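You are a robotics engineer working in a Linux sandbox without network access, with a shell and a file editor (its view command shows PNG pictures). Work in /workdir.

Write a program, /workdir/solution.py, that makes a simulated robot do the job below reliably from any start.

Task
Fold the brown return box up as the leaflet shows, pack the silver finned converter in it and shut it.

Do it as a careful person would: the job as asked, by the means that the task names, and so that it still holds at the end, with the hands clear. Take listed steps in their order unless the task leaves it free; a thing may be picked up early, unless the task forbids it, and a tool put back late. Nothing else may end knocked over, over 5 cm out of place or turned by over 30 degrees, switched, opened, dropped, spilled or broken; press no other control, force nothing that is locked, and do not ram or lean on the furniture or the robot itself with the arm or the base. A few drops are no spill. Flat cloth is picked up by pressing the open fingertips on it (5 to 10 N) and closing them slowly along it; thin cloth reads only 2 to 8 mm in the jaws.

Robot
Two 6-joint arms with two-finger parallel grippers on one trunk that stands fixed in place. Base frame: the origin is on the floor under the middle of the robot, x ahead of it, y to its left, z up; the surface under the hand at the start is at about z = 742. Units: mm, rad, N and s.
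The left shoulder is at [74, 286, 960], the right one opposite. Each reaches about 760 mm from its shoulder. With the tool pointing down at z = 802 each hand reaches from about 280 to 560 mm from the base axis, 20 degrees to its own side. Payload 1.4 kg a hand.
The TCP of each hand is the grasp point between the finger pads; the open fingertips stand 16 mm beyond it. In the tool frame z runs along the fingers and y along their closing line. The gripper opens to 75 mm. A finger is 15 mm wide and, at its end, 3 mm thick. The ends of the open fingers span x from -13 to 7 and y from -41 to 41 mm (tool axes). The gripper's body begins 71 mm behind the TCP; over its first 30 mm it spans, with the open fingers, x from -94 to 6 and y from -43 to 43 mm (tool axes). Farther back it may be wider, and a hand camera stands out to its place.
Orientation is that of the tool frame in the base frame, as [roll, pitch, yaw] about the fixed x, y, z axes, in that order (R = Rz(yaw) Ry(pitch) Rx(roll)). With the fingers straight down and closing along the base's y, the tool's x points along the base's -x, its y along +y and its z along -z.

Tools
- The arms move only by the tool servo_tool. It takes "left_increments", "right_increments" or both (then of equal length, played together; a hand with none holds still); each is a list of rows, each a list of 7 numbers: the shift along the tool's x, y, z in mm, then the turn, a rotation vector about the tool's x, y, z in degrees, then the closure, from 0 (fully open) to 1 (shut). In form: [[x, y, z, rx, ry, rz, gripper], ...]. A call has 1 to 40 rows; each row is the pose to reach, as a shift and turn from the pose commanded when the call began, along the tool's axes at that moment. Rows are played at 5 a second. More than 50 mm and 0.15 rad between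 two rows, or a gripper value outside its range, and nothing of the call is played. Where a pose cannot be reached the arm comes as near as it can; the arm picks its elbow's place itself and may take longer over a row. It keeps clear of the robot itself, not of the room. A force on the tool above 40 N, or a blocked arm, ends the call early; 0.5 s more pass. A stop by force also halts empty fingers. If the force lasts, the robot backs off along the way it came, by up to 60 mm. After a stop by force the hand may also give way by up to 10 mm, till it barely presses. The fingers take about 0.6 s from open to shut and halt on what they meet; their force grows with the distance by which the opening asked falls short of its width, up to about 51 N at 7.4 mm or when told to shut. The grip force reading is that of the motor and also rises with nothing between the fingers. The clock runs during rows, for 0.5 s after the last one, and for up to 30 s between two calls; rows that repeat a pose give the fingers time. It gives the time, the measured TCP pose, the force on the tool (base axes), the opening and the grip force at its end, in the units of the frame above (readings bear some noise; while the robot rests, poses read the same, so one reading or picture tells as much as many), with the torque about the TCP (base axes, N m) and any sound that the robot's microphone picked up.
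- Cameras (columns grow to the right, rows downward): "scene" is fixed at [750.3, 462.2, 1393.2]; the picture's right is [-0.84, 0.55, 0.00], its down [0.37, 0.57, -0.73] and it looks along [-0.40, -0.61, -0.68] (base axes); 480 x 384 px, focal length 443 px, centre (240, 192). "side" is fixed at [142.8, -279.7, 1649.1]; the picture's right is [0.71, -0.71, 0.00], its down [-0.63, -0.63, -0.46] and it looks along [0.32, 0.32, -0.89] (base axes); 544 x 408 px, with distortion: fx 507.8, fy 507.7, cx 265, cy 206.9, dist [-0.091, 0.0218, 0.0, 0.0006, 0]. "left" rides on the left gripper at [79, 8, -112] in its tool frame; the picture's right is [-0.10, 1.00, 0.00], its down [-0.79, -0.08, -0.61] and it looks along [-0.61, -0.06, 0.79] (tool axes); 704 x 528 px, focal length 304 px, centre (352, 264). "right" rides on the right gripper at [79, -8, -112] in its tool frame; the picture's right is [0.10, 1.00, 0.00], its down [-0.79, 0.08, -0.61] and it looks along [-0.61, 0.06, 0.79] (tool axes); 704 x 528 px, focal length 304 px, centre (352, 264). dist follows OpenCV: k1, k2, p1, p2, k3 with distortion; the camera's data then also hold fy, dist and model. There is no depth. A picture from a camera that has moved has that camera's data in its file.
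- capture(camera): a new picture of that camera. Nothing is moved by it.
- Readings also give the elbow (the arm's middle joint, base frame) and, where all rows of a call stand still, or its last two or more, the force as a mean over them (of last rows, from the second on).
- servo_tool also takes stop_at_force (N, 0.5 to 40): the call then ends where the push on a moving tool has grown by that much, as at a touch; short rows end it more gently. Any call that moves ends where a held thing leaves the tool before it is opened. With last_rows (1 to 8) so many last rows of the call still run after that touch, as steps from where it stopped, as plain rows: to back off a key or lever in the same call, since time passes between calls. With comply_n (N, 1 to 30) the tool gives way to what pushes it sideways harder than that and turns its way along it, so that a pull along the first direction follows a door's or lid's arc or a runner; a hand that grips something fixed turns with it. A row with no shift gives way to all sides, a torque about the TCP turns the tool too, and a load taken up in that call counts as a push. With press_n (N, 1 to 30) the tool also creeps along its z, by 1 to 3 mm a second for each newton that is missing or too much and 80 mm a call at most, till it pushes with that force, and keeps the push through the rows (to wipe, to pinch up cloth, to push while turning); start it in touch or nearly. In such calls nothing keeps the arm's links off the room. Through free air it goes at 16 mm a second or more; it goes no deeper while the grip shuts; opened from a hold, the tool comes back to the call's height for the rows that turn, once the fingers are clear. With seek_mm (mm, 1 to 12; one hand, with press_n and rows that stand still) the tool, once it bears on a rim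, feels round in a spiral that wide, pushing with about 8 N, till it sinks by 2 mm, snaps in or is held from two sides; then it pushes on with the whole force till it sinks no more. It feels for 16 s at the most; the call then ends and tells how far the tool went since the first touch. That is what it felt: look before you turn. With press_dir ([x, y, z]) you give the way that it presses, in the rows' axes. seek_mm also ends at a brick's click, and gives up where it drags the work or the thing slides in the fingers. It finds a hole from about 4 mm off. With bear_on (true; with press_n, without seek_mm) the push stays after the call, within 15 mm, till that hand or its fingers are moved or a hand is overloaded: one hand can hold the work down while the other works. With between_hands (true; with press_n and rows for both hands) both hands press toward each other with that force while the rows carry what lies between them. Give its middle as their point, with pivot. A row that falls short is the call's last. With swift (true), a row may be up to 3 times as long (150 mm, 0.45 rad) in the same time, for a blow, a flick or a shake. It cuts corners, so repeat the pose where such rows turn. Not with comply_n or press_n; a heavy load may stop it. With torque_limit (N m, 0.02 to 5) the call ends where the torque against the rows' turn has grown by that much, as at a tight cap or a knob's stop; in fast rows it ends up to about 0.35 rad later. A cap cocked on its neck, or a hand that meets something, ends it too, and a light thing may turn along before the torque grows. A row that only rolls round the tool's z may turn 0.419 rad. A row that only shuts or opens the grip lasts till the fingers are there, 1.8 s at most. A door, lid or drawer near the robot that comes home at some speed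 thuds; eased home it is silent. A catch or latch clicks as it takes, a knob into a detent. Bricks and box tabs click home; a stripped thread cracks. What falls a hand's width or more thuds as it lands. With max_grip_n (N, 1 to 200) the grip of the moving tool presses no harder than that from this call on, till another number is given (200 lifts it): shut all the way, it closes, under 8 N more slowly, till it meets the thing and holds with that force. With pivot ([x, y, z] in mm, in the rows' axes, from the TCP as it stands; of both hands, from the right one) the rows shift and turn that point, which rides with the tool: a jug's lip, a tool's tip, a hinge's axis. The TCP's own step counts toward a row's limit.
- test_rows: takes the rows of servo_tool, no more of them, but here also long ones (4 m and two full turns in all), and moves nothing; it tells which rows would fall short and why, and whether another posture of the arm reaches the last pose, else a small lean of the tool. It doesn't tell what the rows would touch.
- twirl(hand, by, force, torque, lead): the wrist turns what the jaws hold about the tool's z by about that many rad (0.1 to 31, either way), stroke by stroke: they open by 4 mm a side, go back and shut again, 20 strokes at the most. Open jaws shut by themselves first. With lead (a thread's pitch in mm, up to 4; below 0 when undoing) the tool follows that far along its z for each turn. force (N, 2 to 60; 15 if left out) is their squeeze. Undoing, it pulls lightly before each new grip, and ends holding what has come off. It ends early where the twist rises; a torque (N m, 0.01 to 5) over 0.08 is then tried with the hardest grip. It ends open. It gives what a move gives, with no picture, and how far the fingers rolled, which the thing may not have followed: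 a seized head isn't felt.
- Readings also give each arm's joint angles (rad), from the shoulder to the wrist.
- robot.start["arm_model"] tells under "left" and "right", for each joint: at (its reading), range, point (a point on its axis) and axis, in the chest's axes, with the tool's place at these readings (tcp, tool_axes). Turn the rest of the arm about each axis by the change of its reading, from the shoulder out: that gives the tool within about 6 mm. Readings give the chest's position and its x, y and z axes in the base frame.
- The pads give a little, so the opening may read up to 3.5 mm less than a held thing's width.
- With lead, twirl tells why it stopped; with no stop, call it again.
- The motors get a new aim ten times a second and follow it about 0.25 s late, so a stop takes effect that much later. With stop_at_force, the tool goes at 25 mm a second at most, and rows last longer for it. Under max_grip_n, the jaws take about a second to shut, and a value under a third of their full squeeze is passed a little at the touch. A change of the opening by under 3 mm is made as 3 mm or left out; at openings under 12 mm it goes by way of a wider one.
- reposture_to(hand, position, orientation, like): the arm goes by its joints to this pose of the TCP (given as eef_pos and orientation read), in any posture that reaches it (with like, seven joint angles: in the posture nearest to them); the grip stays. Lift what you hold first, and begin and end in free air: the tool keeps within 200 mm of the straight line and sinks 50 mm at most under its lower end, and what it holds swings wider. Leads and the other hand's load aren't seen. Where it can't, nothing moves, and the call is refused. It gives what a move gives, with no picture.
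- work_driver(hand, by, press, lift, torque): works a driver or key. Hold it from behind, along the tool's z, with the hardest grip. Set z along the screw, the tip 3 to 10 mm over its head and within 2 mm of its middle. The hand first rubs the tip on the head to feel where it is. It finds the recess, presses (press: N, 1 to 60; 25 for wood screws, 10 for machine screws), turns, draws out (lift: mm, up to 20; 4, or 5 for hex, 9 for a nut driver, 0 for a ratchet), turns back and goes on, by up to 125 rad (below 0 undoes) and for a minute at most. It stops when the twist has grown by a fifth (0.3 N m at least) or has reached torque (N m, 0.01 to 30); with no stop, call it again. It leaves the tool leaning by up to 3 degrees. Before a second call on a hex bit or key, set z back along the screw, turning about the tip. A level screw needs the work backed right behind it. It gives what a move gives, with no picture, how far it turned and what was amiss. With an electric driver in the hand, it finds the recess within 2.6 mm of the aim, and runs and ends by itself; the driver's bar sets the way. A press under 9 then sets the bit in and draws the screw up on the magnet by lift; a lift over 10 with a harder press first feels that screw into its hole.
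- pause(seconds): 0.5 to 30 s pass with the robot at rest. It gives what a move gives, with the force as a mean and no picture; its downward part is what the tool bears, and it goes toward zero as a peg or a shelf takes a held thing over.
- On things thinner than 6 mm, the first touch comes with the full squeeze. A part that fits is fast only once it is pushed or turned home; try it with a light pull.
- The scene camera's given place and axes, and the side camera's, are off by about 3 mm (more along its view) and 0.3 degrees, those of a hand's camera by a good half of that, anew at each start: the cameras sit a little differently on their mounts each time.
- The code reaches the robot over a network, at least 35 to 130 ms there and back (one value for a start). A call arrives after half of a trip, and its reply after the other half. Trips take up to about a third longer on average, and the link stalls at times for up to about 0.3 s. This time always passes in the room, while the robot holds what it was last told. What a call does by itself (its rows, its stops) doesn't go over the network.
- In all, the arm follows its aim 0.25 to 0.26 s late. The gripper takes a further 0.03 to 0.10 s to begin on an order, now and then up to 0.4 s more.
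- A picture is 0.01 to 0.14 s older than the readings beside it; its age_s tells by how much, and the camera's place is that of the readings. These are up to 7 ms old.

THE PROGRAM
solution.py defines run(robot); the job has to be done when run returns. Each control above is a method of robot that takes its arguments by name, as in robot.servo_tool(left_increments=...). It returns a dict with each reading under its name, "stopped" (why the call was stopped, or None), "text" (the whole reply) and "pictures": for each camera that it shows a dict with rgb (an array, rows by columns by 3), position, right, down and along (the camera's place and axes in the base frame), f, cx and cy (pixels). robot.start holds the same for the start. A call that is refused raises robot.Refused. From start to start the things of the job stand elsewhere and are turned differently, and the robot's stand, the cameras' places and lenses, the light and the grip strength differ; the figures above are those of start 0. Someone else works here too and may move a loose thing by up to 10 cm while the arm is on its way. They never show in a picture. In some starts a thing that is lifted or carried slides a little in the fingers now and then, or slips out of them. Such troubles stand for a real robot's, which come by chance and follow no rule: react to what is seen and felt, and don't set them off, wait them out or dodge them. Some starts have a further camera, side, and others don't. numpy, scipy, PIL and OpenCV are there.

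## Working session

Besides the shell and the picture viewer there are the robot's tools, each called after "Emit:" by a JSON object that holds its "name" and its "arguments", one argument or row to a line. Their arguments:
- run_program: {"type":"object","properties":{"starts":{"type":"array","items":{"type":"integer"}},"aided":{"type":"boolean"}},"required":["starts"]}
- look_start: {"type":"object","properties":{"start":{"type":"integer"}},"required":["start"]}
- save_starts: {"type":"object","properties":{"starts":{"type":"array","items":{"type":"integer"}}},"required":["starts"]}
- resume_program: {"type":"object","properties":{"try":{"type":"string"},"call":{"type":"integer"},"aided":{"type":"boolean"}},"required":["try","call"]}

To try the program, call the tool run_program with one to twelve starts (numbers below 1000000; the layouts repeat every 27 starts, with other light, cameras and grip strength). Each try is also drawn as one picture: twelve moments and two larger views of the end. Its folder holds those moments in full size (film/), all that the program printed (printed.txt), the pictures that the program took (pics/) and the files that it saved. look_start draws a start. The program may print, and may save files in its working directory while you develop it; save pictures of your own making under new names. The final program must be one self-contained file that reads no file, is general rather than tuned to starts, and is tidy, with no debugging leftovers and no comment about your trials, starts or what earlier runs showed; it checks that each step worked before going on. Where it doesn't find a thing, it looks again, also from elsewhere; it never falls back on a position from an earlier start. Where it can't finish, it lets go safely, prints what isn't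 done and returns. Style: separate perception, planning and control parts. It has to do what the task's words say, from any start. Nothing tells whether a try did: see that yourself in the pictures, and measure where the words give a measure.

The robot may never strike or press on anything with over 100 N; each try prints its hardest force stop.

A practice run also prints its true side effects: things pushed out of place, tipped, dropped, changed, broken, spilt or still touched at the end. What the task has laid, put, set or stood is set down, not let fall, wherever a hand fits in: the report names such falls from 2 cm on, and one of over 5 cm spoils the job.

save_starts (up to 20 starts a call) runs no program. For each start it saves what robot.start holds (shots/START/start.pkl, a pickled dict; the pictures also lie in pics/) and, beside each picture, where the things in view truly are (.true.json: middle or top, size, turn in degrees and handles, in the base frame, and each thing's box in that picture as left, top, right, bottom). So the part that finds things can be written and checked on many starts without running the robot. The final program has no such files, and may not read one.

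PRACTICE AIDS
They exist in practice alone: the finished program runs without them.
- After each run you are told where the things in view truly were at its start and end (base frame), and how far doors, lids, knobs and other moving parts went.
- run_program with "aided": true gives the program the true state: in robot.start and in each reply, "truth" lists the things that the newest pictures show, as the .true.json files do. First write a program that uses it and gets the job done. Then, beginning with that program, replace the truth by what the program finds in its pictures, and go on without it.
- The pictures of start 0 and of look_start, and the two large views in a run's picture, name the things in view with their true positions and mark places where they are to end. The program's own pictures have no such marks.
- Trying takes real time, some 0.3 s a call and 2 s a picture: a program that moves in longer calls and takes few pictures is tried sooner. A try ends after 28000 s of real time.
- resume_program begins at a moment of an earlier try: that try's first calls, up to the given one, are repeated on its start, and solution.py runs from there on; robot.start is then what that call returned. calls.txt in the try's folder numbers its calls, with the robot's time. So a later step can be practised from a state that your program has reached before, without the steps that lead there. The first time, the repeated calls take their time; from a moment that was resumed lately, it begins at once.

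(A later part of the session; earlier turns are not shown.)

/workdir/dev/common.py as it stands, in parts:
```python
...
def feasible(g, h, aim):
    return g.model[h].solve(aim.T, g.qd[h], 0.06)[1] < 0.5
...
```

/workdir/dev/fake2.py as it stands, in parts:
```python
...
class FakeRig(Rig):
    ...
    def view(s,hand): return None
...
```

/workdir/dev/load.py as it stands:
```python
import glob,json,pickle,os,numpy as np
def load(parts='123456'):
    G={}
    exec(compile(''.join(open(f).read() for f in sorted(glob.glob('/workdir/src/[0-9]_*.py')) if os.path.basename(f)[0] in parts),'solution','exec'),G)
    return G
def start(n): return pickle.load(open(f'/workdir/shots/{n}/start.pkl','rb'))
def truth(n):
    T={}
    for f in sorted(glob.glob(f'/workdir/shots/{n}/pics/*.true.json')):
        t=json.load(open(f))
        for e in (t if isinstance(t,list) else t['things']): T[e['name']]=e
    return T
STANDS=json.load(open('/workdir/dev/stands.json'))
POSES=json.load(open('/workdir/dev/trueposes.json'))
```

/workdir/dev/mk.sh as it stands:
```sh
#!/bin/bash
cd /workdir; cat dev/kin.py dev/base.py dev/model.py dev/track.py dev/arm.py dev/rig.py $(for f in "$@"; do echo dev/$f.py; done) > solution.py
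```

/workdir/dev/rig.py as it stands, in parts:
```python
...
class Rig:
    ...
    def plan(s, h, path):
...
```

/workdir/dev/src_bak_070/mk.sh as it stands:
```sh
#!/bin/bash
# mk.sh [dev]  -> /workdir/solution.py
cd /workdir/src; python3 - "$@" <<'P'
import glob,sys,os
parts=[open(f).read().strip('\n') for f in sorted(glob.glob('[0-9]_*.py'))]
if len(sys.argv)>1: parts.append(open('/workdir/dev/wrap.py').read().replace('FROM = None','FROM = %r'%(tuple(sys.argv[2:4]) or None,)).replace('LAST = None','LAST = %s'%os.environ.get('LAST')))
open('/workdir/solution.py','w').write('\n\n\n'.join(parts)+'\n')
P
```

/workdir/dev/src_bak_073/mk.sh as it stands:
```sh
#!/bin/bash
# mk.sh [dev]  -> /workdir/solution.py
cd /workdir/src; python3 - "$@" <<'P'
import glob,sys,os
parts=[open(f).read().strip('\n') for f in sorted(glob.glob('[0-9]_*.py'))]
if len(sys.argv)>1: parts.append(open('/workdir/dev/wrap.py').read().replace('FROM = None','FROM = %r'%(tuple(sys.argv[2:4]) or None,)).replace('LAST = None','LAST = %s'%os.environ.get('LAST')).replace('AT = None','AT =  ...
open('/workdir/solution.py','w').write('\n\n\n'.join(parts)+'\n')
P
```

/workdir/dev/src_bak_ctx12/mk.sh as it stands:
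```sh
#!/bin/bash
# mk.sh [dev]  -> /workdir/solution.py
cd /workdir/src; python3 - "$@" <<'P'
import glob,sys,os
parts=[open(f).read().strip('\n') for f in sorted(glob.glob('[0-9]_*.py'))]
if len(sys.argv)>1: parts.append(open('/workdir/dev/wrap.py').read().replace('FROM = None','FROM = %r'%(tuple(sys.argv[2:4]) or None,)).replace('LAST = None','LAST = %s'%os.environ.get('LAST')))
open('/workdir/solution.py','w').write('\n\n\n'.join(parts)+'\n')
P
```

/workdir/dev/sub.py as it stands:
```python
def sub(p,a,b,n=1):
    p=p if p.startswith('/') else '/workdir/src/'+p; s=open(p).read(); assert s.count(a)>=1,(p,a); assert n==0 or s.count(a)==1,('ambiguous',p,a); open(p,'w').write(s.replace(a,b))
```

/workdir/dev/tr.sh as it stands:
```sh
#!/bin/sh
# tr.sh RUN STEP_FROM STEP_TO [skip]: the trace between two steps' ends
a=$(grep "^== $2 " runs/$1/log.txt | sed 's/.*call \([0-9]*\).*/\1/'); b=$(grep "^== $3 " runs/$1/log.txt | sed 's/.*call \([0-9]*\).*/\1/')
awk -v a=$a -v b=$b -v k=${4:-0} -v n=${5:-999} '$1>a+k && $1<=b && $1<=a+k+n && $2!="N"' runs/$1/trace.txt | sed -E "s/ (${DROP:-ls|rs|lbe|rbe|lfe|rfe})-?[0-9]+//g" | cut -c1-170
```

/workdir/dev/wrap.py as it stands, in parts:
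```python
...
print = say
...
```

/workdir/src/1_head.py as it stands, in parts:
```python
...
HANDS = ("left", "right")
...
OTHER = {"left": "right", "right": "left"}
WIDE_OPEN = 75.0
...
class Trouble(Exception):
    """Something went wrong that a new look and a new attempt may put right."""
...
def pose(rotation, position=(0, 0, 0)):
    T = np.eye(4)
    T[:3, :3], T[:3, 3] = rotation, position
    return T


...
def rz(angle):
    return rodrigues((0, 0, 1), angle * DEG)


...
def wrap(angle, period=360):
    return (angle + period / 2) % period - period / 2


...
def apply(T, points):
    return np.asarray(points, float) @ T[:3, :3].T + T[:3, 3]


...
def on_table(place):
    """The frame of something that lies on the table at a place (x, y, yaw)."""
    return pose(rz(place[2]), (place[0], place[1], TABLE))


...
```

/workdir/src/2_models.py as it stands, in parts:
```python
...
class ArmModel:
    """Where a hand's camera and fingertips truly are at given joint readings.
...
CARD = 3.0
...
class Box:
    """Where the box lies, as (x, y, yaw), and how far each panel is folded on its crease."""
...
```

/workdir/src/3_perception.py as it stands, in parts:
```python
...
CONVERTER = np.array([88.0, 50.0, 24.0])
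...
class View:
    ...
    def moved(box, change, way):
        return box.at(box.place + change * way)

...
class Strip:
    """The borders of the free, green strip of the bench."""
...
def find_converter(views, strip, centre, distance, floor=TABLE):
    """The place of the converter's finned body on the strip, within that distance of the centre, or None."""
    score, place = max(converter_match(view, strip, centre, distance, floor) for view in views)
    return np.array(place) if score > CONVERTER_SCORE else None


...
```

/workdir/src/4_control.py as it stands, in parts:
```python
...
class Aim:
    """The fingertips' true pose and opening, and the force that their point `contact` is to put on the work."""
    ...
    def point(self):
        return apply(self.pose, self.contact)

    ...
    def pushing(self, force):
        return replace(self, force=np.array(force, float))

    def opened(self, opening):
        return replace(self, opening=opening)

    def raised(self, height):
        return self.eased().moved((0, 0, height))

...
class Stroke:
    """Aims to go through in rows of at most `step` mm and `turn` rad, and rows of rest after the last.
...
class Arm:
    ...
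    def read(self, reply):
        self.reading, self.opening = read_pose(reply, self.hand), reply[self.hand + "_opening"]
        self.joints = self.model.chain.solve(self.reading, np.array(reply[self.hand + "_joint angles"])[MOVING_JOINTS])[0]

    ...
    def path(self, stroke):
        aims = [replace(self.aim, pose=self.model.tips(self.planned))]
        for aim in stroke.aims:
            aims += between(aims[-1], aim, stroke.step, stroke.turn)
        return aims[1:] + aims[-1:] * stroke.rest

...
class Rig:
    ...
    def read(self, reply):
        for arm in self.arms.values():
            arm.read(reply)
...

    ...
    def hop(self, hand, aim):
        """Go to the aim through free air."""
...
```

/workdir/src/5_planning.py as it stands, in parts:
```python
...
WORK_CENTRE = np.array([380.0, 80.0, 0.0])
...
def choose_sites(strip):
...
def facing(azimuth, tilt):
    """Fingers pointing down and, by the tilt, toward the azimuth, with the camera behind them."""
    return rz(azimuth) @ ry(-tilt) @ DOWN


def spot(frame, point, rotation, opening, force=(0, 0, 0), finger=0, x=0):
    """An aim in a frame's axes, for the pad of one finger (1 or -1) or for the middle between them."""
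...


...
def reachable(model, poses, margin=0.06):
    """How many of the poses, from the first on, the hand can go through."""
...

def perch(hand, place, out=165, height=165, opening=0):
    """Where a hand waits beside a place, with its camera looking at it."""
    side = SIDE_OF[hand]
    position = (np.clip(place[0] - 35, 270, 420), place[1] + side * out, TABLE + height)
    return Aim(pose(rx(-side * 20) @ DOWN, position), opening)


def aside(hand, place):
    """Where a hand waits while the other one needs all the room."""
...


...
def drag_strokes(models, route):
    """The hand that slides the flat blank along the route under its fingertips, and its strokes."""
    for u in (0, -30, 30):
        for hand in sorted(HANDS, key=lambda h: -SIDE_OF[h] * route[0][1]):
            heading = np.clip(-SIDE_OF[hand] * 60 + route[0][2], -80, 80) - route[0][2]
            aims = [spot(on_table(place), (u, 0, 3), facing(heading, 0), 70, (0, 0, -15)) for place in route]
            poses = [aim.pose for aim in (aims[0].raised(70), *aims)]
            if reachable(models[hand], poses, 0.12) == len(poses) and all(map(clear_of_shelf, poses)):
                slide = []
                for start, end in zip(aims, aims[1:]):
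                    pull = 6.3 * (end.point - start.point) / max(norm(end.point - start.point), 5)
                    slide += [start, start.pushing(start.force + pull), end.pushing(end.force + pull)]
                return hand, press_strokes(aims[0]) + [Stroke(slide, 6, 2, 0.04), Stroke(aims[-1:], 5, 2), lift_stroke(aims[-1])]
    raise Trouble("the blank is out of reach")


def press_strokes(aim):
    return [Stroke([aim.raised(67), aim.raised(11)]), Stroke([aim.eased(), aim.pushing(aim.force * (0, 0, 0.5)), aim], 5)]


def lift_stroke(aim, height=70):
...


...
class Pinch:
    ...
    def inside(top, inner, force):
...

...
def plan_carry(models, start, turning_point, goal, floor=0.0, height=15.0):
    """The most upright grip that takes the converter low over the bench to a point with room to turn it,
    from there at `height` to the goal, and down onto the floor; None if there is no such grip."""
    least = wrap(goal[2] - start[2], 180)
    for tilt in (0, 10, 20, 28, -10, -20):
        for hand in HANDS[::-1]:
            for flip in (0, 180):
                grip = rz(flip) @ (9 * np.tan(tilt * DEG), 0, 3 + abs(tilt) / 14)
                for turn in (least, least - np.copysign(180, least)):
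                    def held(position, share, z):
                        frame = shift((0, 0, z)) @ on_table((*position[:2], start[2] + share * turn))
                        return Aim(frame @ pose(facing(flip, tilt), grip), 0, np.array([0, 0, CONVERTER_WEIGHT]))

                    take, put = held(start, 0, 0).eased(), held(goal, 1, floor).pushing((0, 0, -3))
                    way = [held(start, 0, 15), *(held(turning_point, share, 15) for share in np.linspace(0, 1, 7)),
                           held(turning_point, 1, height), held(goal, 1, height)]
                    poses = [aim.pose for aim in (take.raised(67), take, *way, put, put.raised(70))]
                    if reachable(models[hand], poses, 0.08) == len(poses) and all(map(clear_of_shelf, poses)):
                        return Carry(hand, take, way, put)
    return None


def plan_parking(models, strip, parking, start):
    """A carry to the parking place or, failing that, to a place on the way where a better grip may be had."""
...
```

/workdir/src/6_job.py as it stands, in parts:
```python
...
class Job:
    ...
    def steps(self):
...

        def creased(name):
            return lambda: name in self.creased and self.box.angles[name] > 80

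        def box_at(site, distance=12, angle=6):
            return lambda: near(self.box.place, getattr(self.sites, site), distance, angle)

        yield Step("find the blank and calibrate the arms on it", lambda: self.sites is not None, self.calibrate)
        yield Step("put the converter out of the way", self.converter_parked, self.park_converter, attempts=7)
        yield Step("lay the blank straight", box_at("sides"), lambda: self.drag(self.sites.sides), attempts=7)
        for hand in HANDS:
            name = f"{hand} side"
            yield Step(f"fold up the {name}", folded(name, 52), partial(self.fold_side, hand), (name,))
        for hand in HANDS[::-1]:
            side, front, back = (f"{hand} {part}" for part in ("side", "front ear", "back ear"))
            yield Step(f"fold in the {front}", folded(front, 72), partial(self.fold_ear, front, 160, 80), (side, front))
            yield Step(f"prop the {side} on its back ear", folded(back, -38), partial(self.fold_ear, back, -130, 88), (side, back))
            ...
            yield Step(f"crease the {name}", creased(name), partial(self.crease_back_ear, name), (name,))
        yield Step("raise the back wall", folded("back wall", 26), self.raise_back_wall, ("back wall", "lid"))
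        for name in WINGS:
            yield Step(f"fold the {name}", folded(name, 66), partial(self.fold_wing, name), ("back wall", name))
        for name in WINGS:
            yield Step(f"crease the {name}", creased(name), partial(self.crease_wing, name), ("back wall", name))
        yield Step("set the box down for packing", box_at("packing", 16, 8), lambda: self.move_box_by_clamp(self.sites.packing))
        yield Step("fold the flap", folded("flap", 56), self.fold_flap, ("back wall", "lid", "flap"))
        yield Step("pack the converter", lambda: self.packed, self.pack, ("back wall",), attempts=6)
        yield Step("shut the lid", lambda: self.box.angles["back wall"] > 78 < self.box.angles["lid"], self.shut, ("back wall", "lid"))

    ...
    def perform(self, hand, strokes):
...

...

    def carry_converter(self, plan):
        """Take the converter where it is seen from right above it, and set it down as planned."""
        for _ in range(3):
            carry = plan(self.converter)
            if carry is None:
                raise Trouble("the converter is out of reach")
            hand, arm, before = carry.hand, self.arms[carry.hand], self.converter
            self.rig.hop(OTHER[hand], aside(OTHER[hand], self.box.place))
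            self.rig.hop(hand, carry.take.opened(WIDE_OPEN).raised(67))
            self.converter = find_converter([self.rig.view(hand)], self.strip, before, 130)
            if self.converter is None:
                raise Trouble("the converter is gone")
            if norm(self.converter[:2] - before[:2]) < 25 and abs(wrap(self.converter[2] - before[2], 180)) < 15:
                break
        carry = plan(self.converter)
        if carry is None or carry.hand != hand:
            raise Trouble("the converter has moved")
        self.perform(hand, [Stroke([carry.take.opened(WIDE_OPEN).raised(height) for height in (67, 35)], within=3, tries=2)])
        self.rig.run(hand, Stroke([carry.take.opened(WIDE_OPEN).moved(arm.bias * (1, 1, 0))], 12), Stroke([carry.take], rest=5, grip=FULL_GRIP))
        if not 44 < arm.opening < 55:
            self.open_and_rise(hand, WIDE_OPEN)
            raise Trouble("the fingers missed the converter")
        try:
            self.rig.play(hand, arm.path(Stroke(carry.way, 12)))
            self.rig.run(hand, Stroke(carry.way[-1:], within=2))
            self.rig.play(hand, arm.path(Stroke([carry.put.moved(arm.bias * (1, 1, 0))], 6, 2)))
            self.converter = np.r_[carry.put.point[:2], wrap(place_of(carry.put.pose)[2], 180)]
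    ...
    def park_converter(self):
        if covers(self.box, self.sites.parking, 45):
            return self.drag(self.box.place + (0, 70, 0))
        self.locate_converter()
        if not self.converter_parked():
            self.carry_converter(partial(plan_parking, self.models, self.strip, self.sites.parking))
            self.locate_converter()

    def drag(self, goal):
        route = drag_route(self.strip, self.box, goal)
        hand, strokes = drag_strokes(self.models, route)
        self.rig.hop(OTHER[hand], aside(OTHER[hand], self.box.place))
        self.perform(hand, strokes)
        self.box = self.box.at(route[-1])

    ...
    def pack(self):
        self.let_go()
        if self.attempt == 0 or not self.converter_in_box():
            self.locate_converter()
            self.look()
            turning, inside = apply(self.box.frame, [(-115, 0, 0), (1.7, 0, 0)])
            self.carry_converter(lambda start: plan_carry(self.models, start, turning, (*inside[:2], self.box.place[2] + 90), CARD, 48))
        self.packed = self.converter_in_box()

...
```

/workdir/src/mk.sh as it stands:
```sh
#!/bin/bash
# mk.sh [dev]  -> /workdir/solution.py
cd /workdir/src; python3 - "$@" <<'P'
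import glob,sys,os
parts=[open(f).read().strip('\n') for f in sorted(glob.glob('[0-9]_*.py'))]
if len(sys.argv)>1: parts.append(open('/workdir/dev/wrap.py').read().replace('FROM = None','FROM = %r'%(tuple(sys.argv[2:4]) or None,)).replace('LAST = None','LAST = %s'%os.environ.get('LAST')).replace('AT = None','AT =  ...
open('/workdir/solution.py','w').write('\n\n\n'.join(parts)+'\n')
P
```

```bash
cd /workdir; grep -v "joints allow" runs/074_start125/log.txt | grep -A12 -B3 "Trying to fold up" | cut -c1-330 | head -50; for r in runs/074_*; do echo $r $(grep "^==" $r/log.txt | awk '{for(i=1;i<=NF;i++) if($i=="attempts" && $(i+1)+0>1) printf "%s:%s ",$2,$(i+1)}'); done
```

```text
  look 9 (call 159) [364.7, 89.8, 4.8] misfit 0.01 err [-3.7, -5.2, -0.6] ls 0/0 
   STOP call 166 stopped in row 12 (left hand): the force on the tool passed its limit at 40 N (the readings are from after the
   call 166 stops so far: 1, the hardest at 40 N
Trying to fold up the left side: stopped in row 12 (left hand): the force on the tool passed its limit at 40 N (the readings are from after the stop); the commanded pose is now the measured one.
   call 167 stops so far: 1, the hardest at 40 N
   call 168 stops so far: 1, the hardest at 40 N
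   call 169 stops so far: 1, the hardest at 40 N
   call 170 stops so far: 1, the hardest at 40 N
  look 10 (call 178) [365.0, 91.3, 4.8] misfit 0.02 err [-4.0, -5.3, -0.7] ls 34/34 
  look 11 (call 180) [365.0, 91.6, 4.8] misfit 0.01 err [-4.0, -5.0, -0.7] ls 35/34 
  look 12 (call 183) [365.3, 91.6, 4.8] misfit 0.01 err [-3.7, -5.2, -0.7] ls 35/34 
  look 13 (call 190) [364.6, 93.1, 5.0] misfit 0.02 err [-4.4, -4.5, -0.5] ls 69/70 
== 3 fold up the left side: ok, attempts 2, call 190, t 358
  look 14 (call 196) [364.9, 92.8, 4.8] misfit 0.02 err [-4.1, -5.2, -0.8] rs 0/0 
  look 15 (call 199) [365.2, 92.5, 4.8] misfit 0.02 err [-3.8, -5.5, -0.8] rs 0/0 
   STOP call 204 stopped in row 15 (right hand): the arm was blocked (hand on something outside); the commanded pose is now the
Trying to fold up the right side: stopped in row 15 (right hand): the arm was blocked (hand on something outside); the commanded pose is now the measured one.
  look 16 (call 216) [366.0, 92.8, 5.2] misfit 0.01 err [-4.2, -4.7, -0.8] rs 3/3 
  look 17 (call 218) [366.0, 92.8, 5.2] misfit 0.01 err [-4.2, -4.8, -0.9] rs 3/3 
  look 18 (call 221) [366.0, 92.8, 5.2] misfit 0.02 err [-4.2, -4.4, -0.9] rs 3/3 
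  look 19 (call 232) [366.8, 91.3, 5.2] misfit 0.02 err [-3.8, -4.7, -0.8] rs 70/71 
== 4 fold up the right side: ok, attempts 2, call 232, t 440
  look 20 (call 237) [366.8, 90.6, 5.0] misfit 0.02 err [-4.0, -5.4, -0.9] rs 70/71 rfe 0/-1 
  look 21 (call 240) [366.5, 90.6, 5.0] misfit 0.02 err [-4.1, -5.4, -0.9] rs 70/71 rfe 0/-1 
  look 22 (call 247) [367.2, 90.9, 5.0] misfit 0.01 err [-3.6, -4.1, -0.9] rs 70/72 rfe 86/85 
== 5 fold in the right front ear: ok, attempts 1, call 247, t 482
  look 23 (call 254) [366.8, 91.3, 5.0] misfit 0.01 err [-4.0, -4.2, -1.0] rs 85/83 rbe -73/-73 
== 6 prop the right side on its back ear: ok, attempts 1, call 254, t 509
  look 24 (call 260) [368.3, 88.0, 5.0] misfit 0.01 err [-3.3, -7.4, -0.7] ls 65/70 lfe 0/-1 
runs/074_start111 7:2, 9:2, 15:2, 22:2,
runs/074_start112 2:2, 7:2, 9:2, 15:2,
runs/074_start119 7:2, 9:2, 15:2,
runs/074_start122 1:6,
runs/074_start123 7:2, 9:2, 15:2,
runs/074_start124 2:2, 9:2, 15:2,
runs/074_start125 2:2, 3:2, 4:2, 9:2, 15:2, 26:2,
runs/074_start127 7:2, 9:2, 15:2, 22:2,
```

```bash
cd /workdir; python - <<'E'
import sys; sys.path.insert(0,'dev')
from sub import sub
f='5_planning.py'
sub(f,'''            aims = [spot(on_table(place), (u, 0, 3), facing(heading, 0), 70, (0, 0, -15)) for place in route]
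            poses = [aim.pose for aim in (aims[0].raised(70), *aims)]
            if reachable(models[hand], poses, 0.12) == len(poses) and all(map(clear_of_shelf, poses)):
                slide = []
                for start, end in zip(aims, aims[1:]):
                    pull = 6.3 * (end.point - start.point) / max(norm(end.point - start.point), 5)
                    slide += [start, start.pushing(start.force + pull), end.pushing(end.force + pull)]
                return hand, press_strokes(aims[0]) + [Stroke(slide, 6, 2, 0.04), Stroke(aims[-1:], 5, 2), lift_stroke(aims[-1])]
    raise Trouble("the blank is out of reach")
''','''            aims = [spot(on_table(place), (u, 0, 3), facing(heading, 0), 70, (0, 0, -15)) for place in route]
            if feasible(models[hand], [aims[0].raised(70), *aims], 0.12):
                return hand, slide_strokes(aims)
    raise Trouble("the blank is out of reach")


def slide_strokes(aims):
    """Press on a thing and slide it along under the fingertips, pulling as hard as the bench's friction asks."""
    slide = []
    for start, end in zip(aims, aims[1:]):
        pull = 6.3 * (end.point - start.point) / max(norm(end.point - start.point), 5)
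        slide += [start, start.pushing(start.force + pull), end.pushing(end.force + pull)]
    return press_strokes(aims[0]) + [Stroke(slide, 6, 2, 0.04), Stroke(aims[-1:], 5, 2), lift_stroke(aims[-1])]
''')
sub(f,'''def perch(hand''','''def feasible(model, aims, margin):
    """Whether the hand can go through all the aims, clear of the robot's shelf."""
    poses = [aim.pose for aim in aims]
    return all(map(clear_of_shelf, poses)) and reachable(model, poses, margin) == len(poses)


def perch(hand''')
sub(f,'''                    poses = [aim.pose for aim in (take.raised(67), take, *way, put, put.raised(70))]
                    if reachable(models[hand], poses, 0.08) == len(poses) and all(map(clear_of_shelf, poses)):
''','''                    if feasible(models[hand], [take.raised(67), take, *way, put, put.raised(70)], 0.08):
''')
s=open('src/'+f).read()
s+='''

def converter_slide_strokes(models, place):
    """The hand that slides the converter from where no grip reaches it toward the middle of the bench, and its strokes."""
    way = np.array([80 * np.sign(WORK_CENTRE[0] - place[0]), 0, 0])
    nearest = np.clip(way @ rz(place[2]), (-28, -12, 0), (28, 12, 0)) + (0, 0, CONVERTER[2])
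    for tilt, hand, heading in product((0, -10, 15, 30, 45), HANDS[::-1], (0, 30, -30)):
        start = Aim(pose(facing(heading, tilt), apply(on_table(place), nearest)), 6, np.array([0, 0, -12.0]))
        if feasible(models[hand], [start.raised(67), start, start.moved(way)], 0.08):
            return hand, slide_strokes([start, start.moved(way)])
    raise Trouble("the converter is out of reach")
'''
open('src/'+f,'w').write(s)
f='6_job.py'
sub(f,'''    def carry_converter(self, plan):
        """Take the converter where it is seen from right above it, and set it down as planned."""
        for _ in range(3):
            carry = plan(self.converter)
            if carry is None:
                raise Trouble("the converter is out of reach")
            hand, arm, before = carry.hand, self.arms[carry.hand], self.converter
            self.rig.hop(OTHER[hand], aside(OTHER[hand], self.box.place))
            self.rig.hop(hand, carry.take.opened(WIDE_OPEN).raised(67))
            self.converter = find_converter([self.rig.view(hand)], self.strip, before, 130)
            if self.converter is None:
                raise Trouble("the converter is gone")
            if norm(self.converter[:2] - before[:2]) < 25 and abs(wrap(self.converter[2] - before[2], 180)) < 15:
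                break
        carry = plan(self.converter)
        if carry is None or carry.hand != hand:
            raise Trouble("the converter has moved")
        self.perform(hand, [Stroke([carry.take.opened(WIDE_OPEN).raised(height) for height in (67, 35)], within=3, tries=2)])
''','''    def perform_alone(self, hand, strokes):
        self.rig.hop(OTHER[hand], aside(OTHER[hand], self.box.place))
        self.perform(hand, strokes)

    def sight_converter(self, plan):
        """The carry for the converter as it is seen from right above it, or None if no grip reaches it."""
        for _ in range(3):
            carry, before = plan(self.converter), self.converter
            if carry is None:
                return None
            self.rig.hop(OTHER[carry.hand], aside(OTHER[carry.hand], self.box.place))
            self.rig.hop(carry.hand, carry.take.opened(WIDE_OPEN).raised(67))
            self.converter = find_converter([self.rig.view(carry.hand)], self.strip, before, 130)
            if self.converter is None:
                raise Trouble("the converter is gone")
            if norm(self.converter[:2] - before[:2]) < 25 and abs(wrap(self.converter[2] - before[2], 180)) < 15:
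                return plan(self.converter)
        raise Trouble("the converter does not lie still")

    def move_converter(self, plan):
        """Carry the converter as planned or, where no grip reaches it, slide it to where one may."""
        carry = self.sight_converter(plan)
        if carry is None:
            self.perform_alone(*converter_slide_strokes(self.models, self.converter))
        else:
            self.carry_converter(carry)

    def carry_converter(self, carry):
        hand, arm = carry.hand, self.arms[carry.hand]
        self.perform_alone(hand, [Stroke([carry.take.opened(WIDE_OPEN).raised(height) for height in (67, 35)], within=3, tries=2)])
''')
sub(f,'self.carry_converter(partial(plan_parking','self.move_converter(partial(plan_parking')
sub(f,'self.carry_converter(lambda start','self.move_converter(lambda start')
sub(f,'''        hand, strokes = drag_strokes(self.models, route)
        self.rig.hop(OTHER[hand], aside(OTHER[hand], self.box.place))
        self.perform(hand, strokes)
''','''        self.perform_alone(*drag_strokes(self.models, route))
''')
sub(f,'self.park_converter, attempts=7','self.park_converter, attempts=9')
sub(f,'("back wall",), attempts=6','("back wall",), attempts=7')
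E
grep -n "^CONVERTER =" src/*.py; cat > /tmp/map.py <<'E'
import sys; sys.path.insert(0,'/workdir/dev')
from load import *
G=load(); globals().update(G)
S=start(0)
models={h:ArmModel(S,h) for h in HANDS}
import time
def sl(p):
    try: h,s=converter_slide_strokes(models,p); return 's'+h[0]
    except Trouble: return '--'
part=int(sys.argv[1])
if part==0:
  strip=Strip(145,615,-95,340); sites=choose_sites(strip)
  for x in (160,175,190,205,220,240,260):
    for y in (-90,20):
        t=time.time()
        r=[plan_parking(models,strip,sites.parking,np.array([x,y,yaw])) for yaw in range(-90,90,30)]
        print(x,y,' '.join(sl(np.array([x,y,yaw])) if c is None else c.hand[0]+'%3d'%c.put.point[0] for c,yaw in zip(r,range(-90,90,30))),'%.0fs'%(time.time()-t),flush=True)
else:
  for strip in (Strip(245,715,-195,240),Strip(295,765,-95,340),Strip(145,615,-45,390)):
    sites=choose_sites(strip); box=Box(sites.packing); turning, inside = apply(box.frame, [(-115, 0, 0), (1.7, 0, 0)])
    for dx in (-100,0,50,100):
      out=[]
      for dy in (-90,0,90):
        for yaw in (0,-15):
          p=sites.parking+(dx,dy,yaw); c=plan_carry(models,p,turning,(*inside[:2],box.place[2]+90),CARD,48); out.append(sl(p) if c is None else c.hand)
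      print(strip.right,p[0],out,flush=True)
E
(timeout 560 python /tmp/map.py 0 > /tmp/m0 & timeout 560 python /tmp/map.py 1 > /tmp/m1; wait); cat /tmp/m0 /tmp/m1
```

```text
src/3_perception.py:4:CONVERTER = np.array([88.0, 50.0, 24.0])
160 -90 -- -- sr sr sr -- 1s
160 20 -- -- sr sr sr -- 1s
175 -90 sr sr sr sr sr sr 1s
175 20 sr sr sr sr sr sr 1s
190 -90 sr sr sr r271 sr sr 1s
190 20 sr sr sr r271 sr sr 1s
205 -90 sr sr sr r286 sr sr 1s
205 20 sr sr sr r286 sr sr 1s
220 -90 sr sr r301 r301 r301 sr 1s
220 20 sr sr r301 r301 r301 sr 1s
240 -90 r325 r321 r321 r321 r321 r286 1s
240 20 r325 r321 r321 r321 r321 l322 1s
260 -90 r556 r557 r341 r341 l349 r345 1s
260 20 r556 r557 r557 r341 l349 r345 1s
-195 460.0 ['right', 'right', 'right', 'right', 'right', 'right']
-195 560.0 ['right', 'right', 'right', 'right', 'right', 'right']
-195 610.0 ['right', 'right', 'right', 'right', 'sr', 'sr']
-195 660.0 ['sr', 'sr', 'sr', 'sr', 'sr', 'sr']
-95 468.0 ['right', 'right', 'right', 'right', 'left', 'left']
-95 568.0 ['right', 'right', 'right', 'right', 'left', 'left']
-95 618.0 ['right', 'right', 'sr', 'sr', 'sl', 'sl']
-95 668.0 ['sr', 'sr', 'sr', 'sr', 'sr', 'sr']
-45 453.0 ['right', 'right', 'left', 'left', 'left', 'left']
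-45 553.0 ['right', 'right', 'right', 'left', 'left', 'left']
-45 603.0 ['right', 'right', 'sr', 'sr', 'left', 'left']
-45 653.0 ['sr', 'sr', 'sr', 'sr', 'sl', 'sl']
```

```bash
cd /workdir; DROP=zzz dev/tr.sh 074_start125 2 3 5 8; DROP=zzz dev/tr.sh 074_start125 3 4 7 9; echo; DROP=zzz dev/tr.sh 074_start124 2 3 5 12;  DROP=zzz dev/tr.sh 074_start124 3 4 7 9; grep -h strip runs/074_start12[45]/log.txt
```

```text
160 l aim (0 130 70) is (0 129 72) open 29.5 F[0.5 0.0 0.8] o[0.6 -5.5 21.3] | [368.4, 95.0, 5.4] 
161 l aim (0 128 14) is (2 128 17) open 29.5 F[-0.2 0.4 0.7] o[0.3 -6.1 21.8] | [368.4, 95.0, 5.4] 
162 l aim (0 127 1) is (1 128 0) open 29.5 F[-0.7 0.2 2.9] o[1.2 -5.2 20.6] | [368.4, 95.0, 5.4] 
163 l aim (0 116 0) is (0 117 0) open 31.3 F[0.2 18.2 4.5] o[0.1 -6.2 21.3] | [368.4, 95.0, 5.4] 
164 l aim (0 114 22) is (13 33 47) open 29.5 F[-2.2 0.3 2.0] o[0.1 -7.4 21.0] | [368.4, 95.0, 5.4] ls46
165 l aim (0 130 16) is (-1 127 18) open 29.5 F[2.6 -0.9 -0.7] o[-0.9 -6.6 20.8] | [368.0, 95.0, 5.7] ls34
166 l aim (-1 96 10) is (-1 96 10) open 29.5 F[-1.2 1.1 0.7] o[0.7 -0.1 0.6] | [369.0, 96.6, 5.5] ls34
167 l aim (-1 96 10) is (-1 96 9) open 29.5 F[0.3 0.0 0.3] o[-0.4 -0.9 2.2] | [369.0, 96.6, 5.5] ls34
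198 l aim (0 52 3) is (0 54 2) open 45.0 F[-1.9 7.2 22.2] o[-0.1 1.2 -1.1] | [369.0, 98.0, 5.7] ls70
200 r aim (0 -130 70) is (0 -130 72) open 29.5 F[-2.5 -2.0 0.5] o[-1.3 6.7 21.3] | [369.0, 97.8, 5.5] ls70
201 r aim (0 -128 14) is (1 -129 18) open 29.5 F[-0.7 -0.2 0.4] o[-1.5 5.7 21.7] | [369.0, 97.6, 5.5] ls70
202 r aim (0 -126 1) is (0 -129 1) open 29.5 F[-0.4 -0.3 4.1] o[-1.7 6.8 21.5] | [369.0, 97.4, 5.5] ls70
203 r aim (0 -116 0) is (-1 -118 2) open 31.3 F[-3.7 -21.6 4.6] o[-2.2 7.9 23.5] | [369.0, 97.4, 5.5] ls70
204 r aim (-2 -108 15) is (-2 -108 15) open 29.5 F[0.5 0.3 -0.3] o[0.2 0.4 0.9] | [370.4, 97.2, 6.1] ls70 rs3
205 r aim (-2 -108 15) is (1 -99 16) open 29.5 F[0.2 0.4 -0.5] o[0.2 0.5 0.6] | [370.4, 97.2, 6.1] ls70 rs3
206 r aim (-2 -108 15) is (2 -96 16) open 44.6 F[0.4 -0.4 -0.6] o[-1.1 -0.2 0.8] | [370.4, 97.2, 6.1] ls70 rs3

164 l aim (0 129 70) is (2 129 72) open 29.8 F[0.9 0.1 0.4] o[0.9 -6.2 21.4] | [378.0, 83.2, 5.7] 
165 l aim (0 128 14) is (2 128 16) open 29.8 F[1.4 0.7 0.9] o[0.9 -6.1 22.0] | [378.0, 83.6, 5.5] 
166 l aim (0 126 1) is (1 128 0) open 29.8 F[0.2 0.1 4.0] o[-0.4 -6.3 20.9] | [377.8, 84.0, 5.9] 
167 l aim (0 116 0) is (1 116 0) open 31.6 F[-5.4 18.3 2.9] o[1.2 -6.5 23.0] | [378.0, 83.4, 5.5] 
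168 l aim (0 114 22) is (15 32 46) open 29.8 F[-4.7 1.8 0.9] o[0.8 -7.0 21.4] | [378.0, 83.0, 5.7] ls47
169 l aim (0 129 16) is (0 127 17) open 29.8 F[3.5 -1.7 -0.7] o[-0.5 -6.0 21.3] | [378.0, 83.6, 5.5] ls35
170 l aim (0 113 0) is (2 103 3) open 29.8 F[-0.2 0.4 1.0] o[0.4 -4.8 20.0] | [378.0, 84.0, 5.7] ls35
171 l aim (0 57 19) is (1 62 22) open 29.8 F[-2.2 4.1 5.3] o[0.9 -6.9 21.2] | [378.0, 84.0, 5.7] ls136 lfe-2 lbe-2
172 l aim (0 99 75) is (-3 99 73) open 29.8 F[0.5 -0.5 -1.1] o[0.6 -5.4 21.1] | [378.0, 84.0, 5.7] ls70
173 l aim (-16 168 165) is (-18 166 163) open 0.0 F[0.1 0.7 -0.7] o[0.9 -6.6 19.8] | [378.0, 84.0, 5.7] ls70
182 l aim (0 52 3) is (-2 53 1) open 45.2 F[-3.0 5.4 20.4] o[1.4 1.0 -0.1] | [378.0, 84.4, 5.5] ls70
184 r aim (0 -130 70) is (0 -131 72) open 30.4 F[-1.5 -0.8 -0.2] o[-0.5 6.0 19.5] | [378.0, 84.0, 5.7] ls70
185 r aim (0 -128 14) is (2 -128 19) open 30.4 F[1.0 -0.4 0.8] o[-1.4 6.3 18.2] | [378.0, 84.0, 5.7] ls70
186 r aim (0 -126 1) is (0 -130 0) open 30.4 F[-3.0 -2.4 2.0] o[-0.7 5.3 19.0] | [378.0, 84.0, 5.7] ls70
187 r aim (0 -116 0) is (0 -116 1) open 32.0 F[0.2 -19.1 5.3] o[-1.3 6.8 20.5] | [378.0, 84.0, 5.7] ls70
188 r aim (0 -114 22) is (6 -12 54) open 30.4 F[-4.8 -3.5 -0.3] o[-0.3 5.6 18.6] | [378.0, 85.0, 5.7] ls70 rs39
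189 r aim (0 -130 16) is (-2 -128 16) open 30.4 F[3.7 3.3 0.5] o[-1.2 5.2 18.0] | [378.0, 84.0, 5.7] ls70 rs34
190 r aim (0 -114 0) is (0 -102 2) open 30.4 F[-2.3 -2.7 3.3] o[0.4 5.9 16.7] | [378.0, 84.0, 5.7] ls70 rs33
  strip [187.6, 612.6, -145.6, 294.4] {'left': [-1.0, 0.6, 0.9, 2.2, -2.4, -3.6, 0.6, 0.5, 14.7], 'right': [0.4, 0.3, 0.7, 1.1, -0.6, -1.2, 2.1, 1.6, 15.1]}
  strip [143.8, 603.8, -100.4, 334.6] {'left': [0.8, 0.1, 0.9, -1.6, 0.1, -0.4, 0.6, -0.7, 17.9], 'right': [-0.6, 0.4, -0.1, 2.7, 1.5, -1.7, 0.1, -0.7, 13.5]}
```

```bash
cd /workdir; LAST=1 src/mk.sh dev 074_start122 0; python -m pyflakes solution.py | head
```

```text
python3.13: No module named pyflakes
```

Emit:
{"name": "resume_program", "arguments": {
  "try": "074_start122",
  "call": 100,
  "aided": true
}}

```text
start 122: the program ran to its end; ended at 358 s after 111 calls; force stops 0; side effects: none; picture: runs/075_start122/film.png
truly, at the start (base frame, mm): brown return box middle [395.0, 137.0, 741.0], turned -62.0 degrees; silver finned converter middle [234.0, -39.0, 752.0], turned -4.0 degrees; brown return box inside top [397.0, 137.0, 743.0], turned -62.0 degrees; brown return box left side middle [348.0, 226.0, 741.0], turned to 0.0 degrees (shut 90.0, open 0.0); brown return box left front ear middle [287.0, 193.0, 741.0], turned to -0.0 degrees (shut 90.0, open 0.0); brown return box left back ear middle [408.0, 257.0, 741.0], turned to 0.0 degrees (shut 90.0, open 0.0); brown return box right front ear middle [381.0, 16.0, 741.0], turned to -0.0 degrees (shut 90.0, open 0.0); brown return box inner wall middle [296.0, 84.0, 741.0], turned to 0.0 degrees (shut 90.0, open 0.0); burnt fan middle [229.0, -179.0, 754.0], turned -96.0 degrees; brown return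 box wall top middle [315.0, 94.0, 741.0], turned to -0.0 degrees (shut 90.0, open 0.0); tray middle [360.0, -160.0, 754.0], turned -90.0 degrees; brown return box front wall middle [335.0, 105.0, 741.0], turned to -0.0 degrees (shut 90.0, open 0.0); brown return box left lid wing middle [471.0, 279.0, 741.0], turned to 0.0 degrees (shut 90.0, open 0.0); brown return box back wall middle [456.0, 169.0, 741.0], turned to 0.0 degrees (shut 90.0, open 0.0); brown return box right side middle [442.0, 48.0, 741.0], turned to 0.0 degrees (shut 90.0, open 0.0); black test lead middle [344.0, 473.0, 744.0]
truly, at the end (base frame, mm): brown return box middle [395.0, 137.0, 741.0], turned -62.0 degrees; silver finned converter middle [549.0, -53.0, 752.0], turned -1.0 degrees; brown return box inside top [397.0, 137.0, 743.0], turned -62.0 degrees; brown return box right front ear middle [381.0, 16.0, 741.0], turned to -0.0 degrees (shut 90.0, open 0.0); brown return box left back ear middle [408.0, 257.0, 741.0], turned to 0.0 degrees (shut 90.0, open 0.0); brown return box left side middle [348.0, 226.0, 741.0], turned to 0.0 degrees (shut 90.0, open 0.0); tray middle [360.0, -160.0, 754.0], turned -90.0 degrees; brown return box right side middle [442.0, 48.0, 741.0], turned to 0.0 degrees (shut 90.0, open 0.0); brown return box left lid wing middle [471.0, 279.0, 741.0], turned to 0.0 degrees (shut 90.0, open 0.0); brown return box inner wall middle [296.0, 84.0, 741.0], turned to 0.0 degrees (shut 90.0, open 0.0); brown return box wall top middle [315.0, 94.0, 741.0], turned to -0.0 degrees (shut 90.0, open 0.0); brown return box left front ear middle [287.0, 193.0, 741.0], turned to -0.0 degrees (shut 90.0, open 0.0); brown return box front wall middle [335.0, 105.0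, 741.0], turned to -0.0 degrees (shut 90.0, open 0.0); black test lead middle [344.0, 473.0, 744.0]; brown return box back wall middle [456.0, 169.0, 741.0], turned to 0.0 degrees (shut 90.0, open 0.0); burnt fan middle [229.0, -179.0, 754.0], turned -96.0 degrees
truly, parts that move: brown return box left side turns from 90 (shut) to 0 (open) degrees: 0 at the start, 0 to 0 on the way, 0 at the end; brown return box left front ear turns from 90 (shut) to 0 (open) degrees: -0 at the start, -0 to -0 on the way, -0 at the end; brown return box left back ear turns from 90 (shut) to 0 (open) degrees: 0 at the start, 0 to 0 on the way, 0 at the end; brown return box right front ear turns from 90 (shut) to 0 (open) degrees: -0 at the start, -0 to -0 on the way, -0 at the end; brown return box inner wall turns from 90 (shut) to 0 (open) degrees: 0 at the start, 0 to 0 on the way, 0 at the end; brown return box wall top turns from 90 (shut) to 0 (open) degrees: -0 at the start, -0 to -0 on the way, -0 at the end; brown return box front wall turns from 90 (shut) to 0 (open) degrees: -0 at the start, -0 to -0 on the way, -0 at the end; brown return box left lid wing turns from 90 (shut) to 0 (open) degrees: 0 at the start, 0 to 0 on the way, 0 at the end
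Trying to put the converter out of the way: the fingers missed the converter.
== 1 put the converter out of the way: ok, attempts 4, call 211, t 358
```

```bash
cd /workdir; grep -v "joints allow" runs/075_start122/log.txt | cut -c1-150; sed -n '18,36p' runs/075_start122/trace.txt | cut -c1-110
```

```text
  converter 0 [208.5, -39.2, -4.0] score 2.46 true ([234.0, -39.0, 752.0], -4.0, 0)
  converter 1 [207.6, -35.6, -2.0] score 2.70 true ([234.0, -39.0, 752.0], -4.0, 0)
Trying to put the converter out of the way: the fingers missed the converter.
  look 2 (call 121) [371.4, 137.6, 28.4] misfit 0.01 err [-23.8, 0.6, 0.5]  
  converter 3 [195.5, 34.2, -2.0] score 2.02 true ([217.0, 28.0, 752.0], -3.0, 0)
  converter 4 [191.4, 30.3, -1.0] score 2.70 true ([217.0, 28.0, 752.0], -3.0, 0)
  converter 5 [281.5, -55.0, -1.0] score 2.78 true ([307.0, -49.0, 752.0], -1.0, 0)
  look 6 (call 150) [370.7, 139.1, 28.4] misfit 0.01 err [-24.5, 2.1, 0.5]  
  converter 7 [281.0, -55.3, -1.0] score 2.87 true ([307.0, -49.0, 752.0], -1.0, 0)
  converter 8 [280.0, -50.3, -1.0] score 2.75 true ([307.0, -49.0, 752.0], -1.0, 0)
  converter 9 [370.3, -56.5, -1.0] score 2.81 true ([395.0, -50.0, 752.0], 0.0, 0)
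  look 10 (call 180) [371.0, 139.1, 28.4] misfit 0.01 err [-24.2, 2.1, 0.5]  
  converter 11 [370.3, -56.0, 0.0] score 2.86 true ([395.0, -50.0, 752.0], 0.0, 0)
  converter 12 [372.3, -42.0, 0.0] score 2.91 true ([395.0, -50.0, 752.0], 0.0, 0)
  converter 13 [527.0, -60.7, -1.0] score 2.87 true ([549.0, -53.0, 752.0], -1.0, 0)
  look 14 (call 211) [371.7, 139.4, 28.5] misfit 0.01 err [-23.5, 2.4, 0.7]  
== 1 put the converter out of the way: ok, attempts 4, call 211, t 358
123 l aim (-91 45 190) is (-91 45 191) open 0.0 F[0.8 -0.2 0.0] o[0.9 0.8 0.6] | [395.2, 137.0, 27.8] 
126 l aim (97 288 220) is (97 286 217) open 0.0 F[1.7 0.0 -0.4] o[1.1 1.8 -0.4] | [395.1, 137.0, 27.9] 
127 r aim (-207 -6 71) is (-208 -7 75) open 75.0 F[-2.8 -1.0 0.3] o[0.4 0.7 -1.1] | [395.2, 137.0, 27.8] 
129 r aim (-212 -7 71) is (-211 -8 72) open 75.0 F[-1.9 -2.6 0.8] o[0.5 0.6 -0.9] | [395.2, 137.0, 27.8] 
130 r aim (-212 -7 39) is (-211 -7 43) open 75.0 F[0.5 -0.2 0.2] o[0.1 0.3 -0.3] | [395.2, 137.0, 27.8] 
131 r aim (-213 -7 36) is (-212 -8 40) open 75.0 F[1.3 0.2 0.6] o[0.1 -1.0 -0.4] | [395.2, 137.0, 27.8] 
132 r aim (-213 -7 4) is (-211 -8 8) open 75.0 F[-0.2 -0.2 1.2] o[-0.3 0.4 -0.2] | [395.2, 137.0, 27.8] 
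133 r aim (-212 -7 4) is (-212 -9 7) open 49.6 F[-0.4 -0.3 1.5] o[0.5 -0.2 -0.5] | [395.2, 137.0, 27.8] 
134 r aim (-174 -116 19) is (-177 -113 19) open 49.6 F[2.1 2.0 -3.0] o[-0.1 0.5 -0.3] | [395.2, 137.0, 27.8] 
135 r aim (-174 -116 19) is (-177 -113 19) open 49.6 F[2.4 0.8 -3.4] o[0.5 -0.4 -1.3] | [395.2, 137.0, 27.8] 
136 r aim (-172 -118 20) is (-176 -116 20) open 49.6 F[-0.9 0.2 -2.0] o[0.4 -1.0 0.1] | [395.2, 137.0, 27.8] 
137 r aim (-172 -118 4) is (-169 -119 7) open 49.6 F[0.1 0.8 4.1] o[0.4 -1.1 -0.6] | [395.2, 137.0, 27.8] 
138 r aim (-172 -118 4) is (-171 -118 7) open 56.8 F[0.4 -0.4 0.8] o[0.0 -0.7 -0.9] | [395.2, 137.0, 27.8] 
139 r aim (-172 -118 74) is (-173 -119 71) open 56.8 F[-0.9 0.8 0.2] o[0.4 0.2 -1.0] | [395.2, 137.0, 27.8] 
140 r aim (-172 -118 74) is (-174 -119 71) open 56.8 F[0.0 1.2 -0.9] o[0.0 -0.6 -0.7] | [395.2, 137.0, 27.8] 
141 r aim (-172 -118 74) is (-173 -119 71) open 56.8 F[-1.3 1.0 -1.5] o[0.5 0.4 0.3] | [395.2, 137.0, 27.8] 
142 r aim (-158 -126 123) is (-160 -125 120) open 56.8 F[-0.9 0.3 -1.8] o[1.2 -0.5 0.1] | [395.3, 137.0, 27.7]
143 r aim (-201 -158 190) is (-202 -157 188) open 0.0 F[0.8 1.5 1.4] o[0.8 -0.2 0.2] | [395.1, 137.0, 27.9] 
144 l aim (-96 35 190) is (-95 36 188) open 0.0 F[0.7 0.0 1.2] o[0.7 0.9 -0.1] | [395.2, 137.0, 27.8] 
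```

```bash
cd /workdir; cat >> solution.py <<'E'
_pp = plan_parking
def plan_parking(models, strip, parking, start): return None if start[0] < 300 else _pp(models, strip, parking, start)
E
```

```text
(no output)
```

Emit:
{"name": "resume_program", "arguments": {
  "try": "074_start122",
  "call": 100,
  "aided": true
}}

```text
start 122: the program ran to its end; ended at 409 s after 158 calls; force stops 0; side effects: none; picture: runs/076_start122/film.png
truly, at the start (base frame, mm): brown return box middle [395.0, 137.0, 741.0], turned -62.0 degrees; silver finned converter middle [234.0, -39.0, 752.0], turned -4.0 degrees; brown return box inside top [397.0, 137.0, 743.0], turned -62.0 degrees; brown return box left side middle [348.0, 226.0, 741.0], turned to 0.0 degrees (shut 90.0, open 0.0); brown return box left front ear middle [287.0, 193.0, 741.0], turned to -0.0 degrees (shut 90.0, open 0.0); brown return box left back ear middle [408.0, 257.0, 741.0], turned to 0.0 degrees (shut 90.0, open 0.0); brown return box right front ear middle [381.0, 16.0, 741.0], turned to -0.0 degrees (shut 90.0, open 0.0); brown return box inner wall middle [296.0, 84.0, 741.0], turned to 0.0 degrees (shut 90.0, open 0.0); burnt fan middle [229.0, -179.0, 754.0], turned -96.0 degrees; brown return box wall top middle [315.0, 94.0, 741.0], turned to -0.0 degrees (shut 90.0, open 0.0); tray middle [360.0, -160.0, 754.0], turned -90.0 degrees; brown return box front wall middle [335.0, 105.0, 741.0], turned to -0.0 degrees (shut 90.0, open 0.0); brown return box left lid wing middle [471.0, 279.0, 741.0], turned to 0.0 degrees (shut 90.0, open 0.0); brown return box back wall middle [456.0, 169.0, 741.0], turned to 0.0 degrees (shut 90.0, open 0.0); brown return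 box right side middle [442.0, 48.0, 741.0], turned to 0.0 degrees (shut 90.0, open 0.0); black test lead middle [344.0, 473.0, 744.0]
truly, at the end (base frame, mm): brown return box middle [395.0, 137.0, 741.0], turned -62.0 degrees; silver finned converter middle [218.0, 22.0, 752.0], turned 0.0 degrees; brown return box inside top [397.0, 137.0, 743.0], turned -62.0 degrees; brown return box right front ear middle [381.0, 16.0, 741.0], turned to -0.0 degrees (shut 90.0, open 0.0); brown return box left back ear middle [408.0, 257.0, 741.0], turned to 0.0 degrees (shut 90.0, open 0.0); brown return box left side middle [348.0, 226.0, 741.0], turned to 0.0 degrees (shut 90.0, open 0.0); tray middle [360.0, -160.0, 754.0], turned -90.0 degrees; brown return box right side middle [442.0, 48.0, 741.0], turned to 0.0 degrees (shut 90.0, open 0.0); brown return box left lid wing middle [471.0, 279.0, 741.0], turned to 0.0 degrees (shut 90.0, open 0.0); brown return box inner wall middle [296.0, 84.0, 741.0], turned to 0.0 degrees (shut 90.0, open 0.0); brown return box wall top middle [315.0, 94.0, 741.0], turned to -0.0 degrees (shut 90.0, open 0.0); brown return box front wall middle [335.0, 105.0, 741.0], turned to -0.0 degrees (shut 90.0, open 0.0); brown return box left front ear middle [287.0, 193.0, 741.0], turned to -0.0 degrees (shut 90.0, open 0.0); black test lead middle [344.0, 473.0, 744.0]; burnt fan middle [229.0, -179.0, 754.0], turned -96.0 degrees; brown return box back wall middle [456.0, 169.0, 741.0], turned to 0.0 degrees (shut 90.0, open 0.0)
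truly, parts that move: brown return box left side turns from 90 (shut) to 0 (open) degrees: 0 at the start, 0 to 0 on the way, 0 at the end; brown return box left front ear turns from 90 (shut) to 0 (open) degrees: -0 at the start, -0 to -0 on the way, -0 at the end; brown return box left back ear turns from 90 (shut) to 0 (open) degrees: 0 at the start, 0 to 0 on the way, 0 at the end; brown return box right front ear turns from 90 (shut) to 0 (open) degrees: -0 at the start, -0 to -0 on the way, -0 at the end; brown return box inner wall turns from 90 (shut) to 0 (open) degrees: 0 at the start, 0 to 0 on the way, 0 at the end; brown return box wall top turns from 90 (shut) to 0 (open) degrees: -0 at the start, -0 to -0 on the way, -0 at the end; brown return box front wall turns from 90 (shut) to 0 (open) degrees: -0 at the start, -0 to -0 on the way, -0 at the end; brown return box left lid wing turns from 90 (shut) to 0 (open) degrees: 0 at the start, 0 to 0 on the way, 0 at the end
Trying to put the converter out of the way: the right hand was kept from its path.
Trying to put the converter out of the way: the right hand was kept from its path.
Trying to put the converter out of the way: the right hand was kept from its path.
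Trying to put the converter out of the way: the right hand was kept from its path.
Trying to put the converter out of the way: the right hand was kept from its path.
Trying to put the converter out of the way: the right hand was kept from its path.
Trying to put the converter out of the way: the right hand was kept from its path.
Trying to put the converter out of the way: the right hand was kept from its path.
== 1 put the converter out of the way: FAILED, attempts 8, call 258, t 408
```

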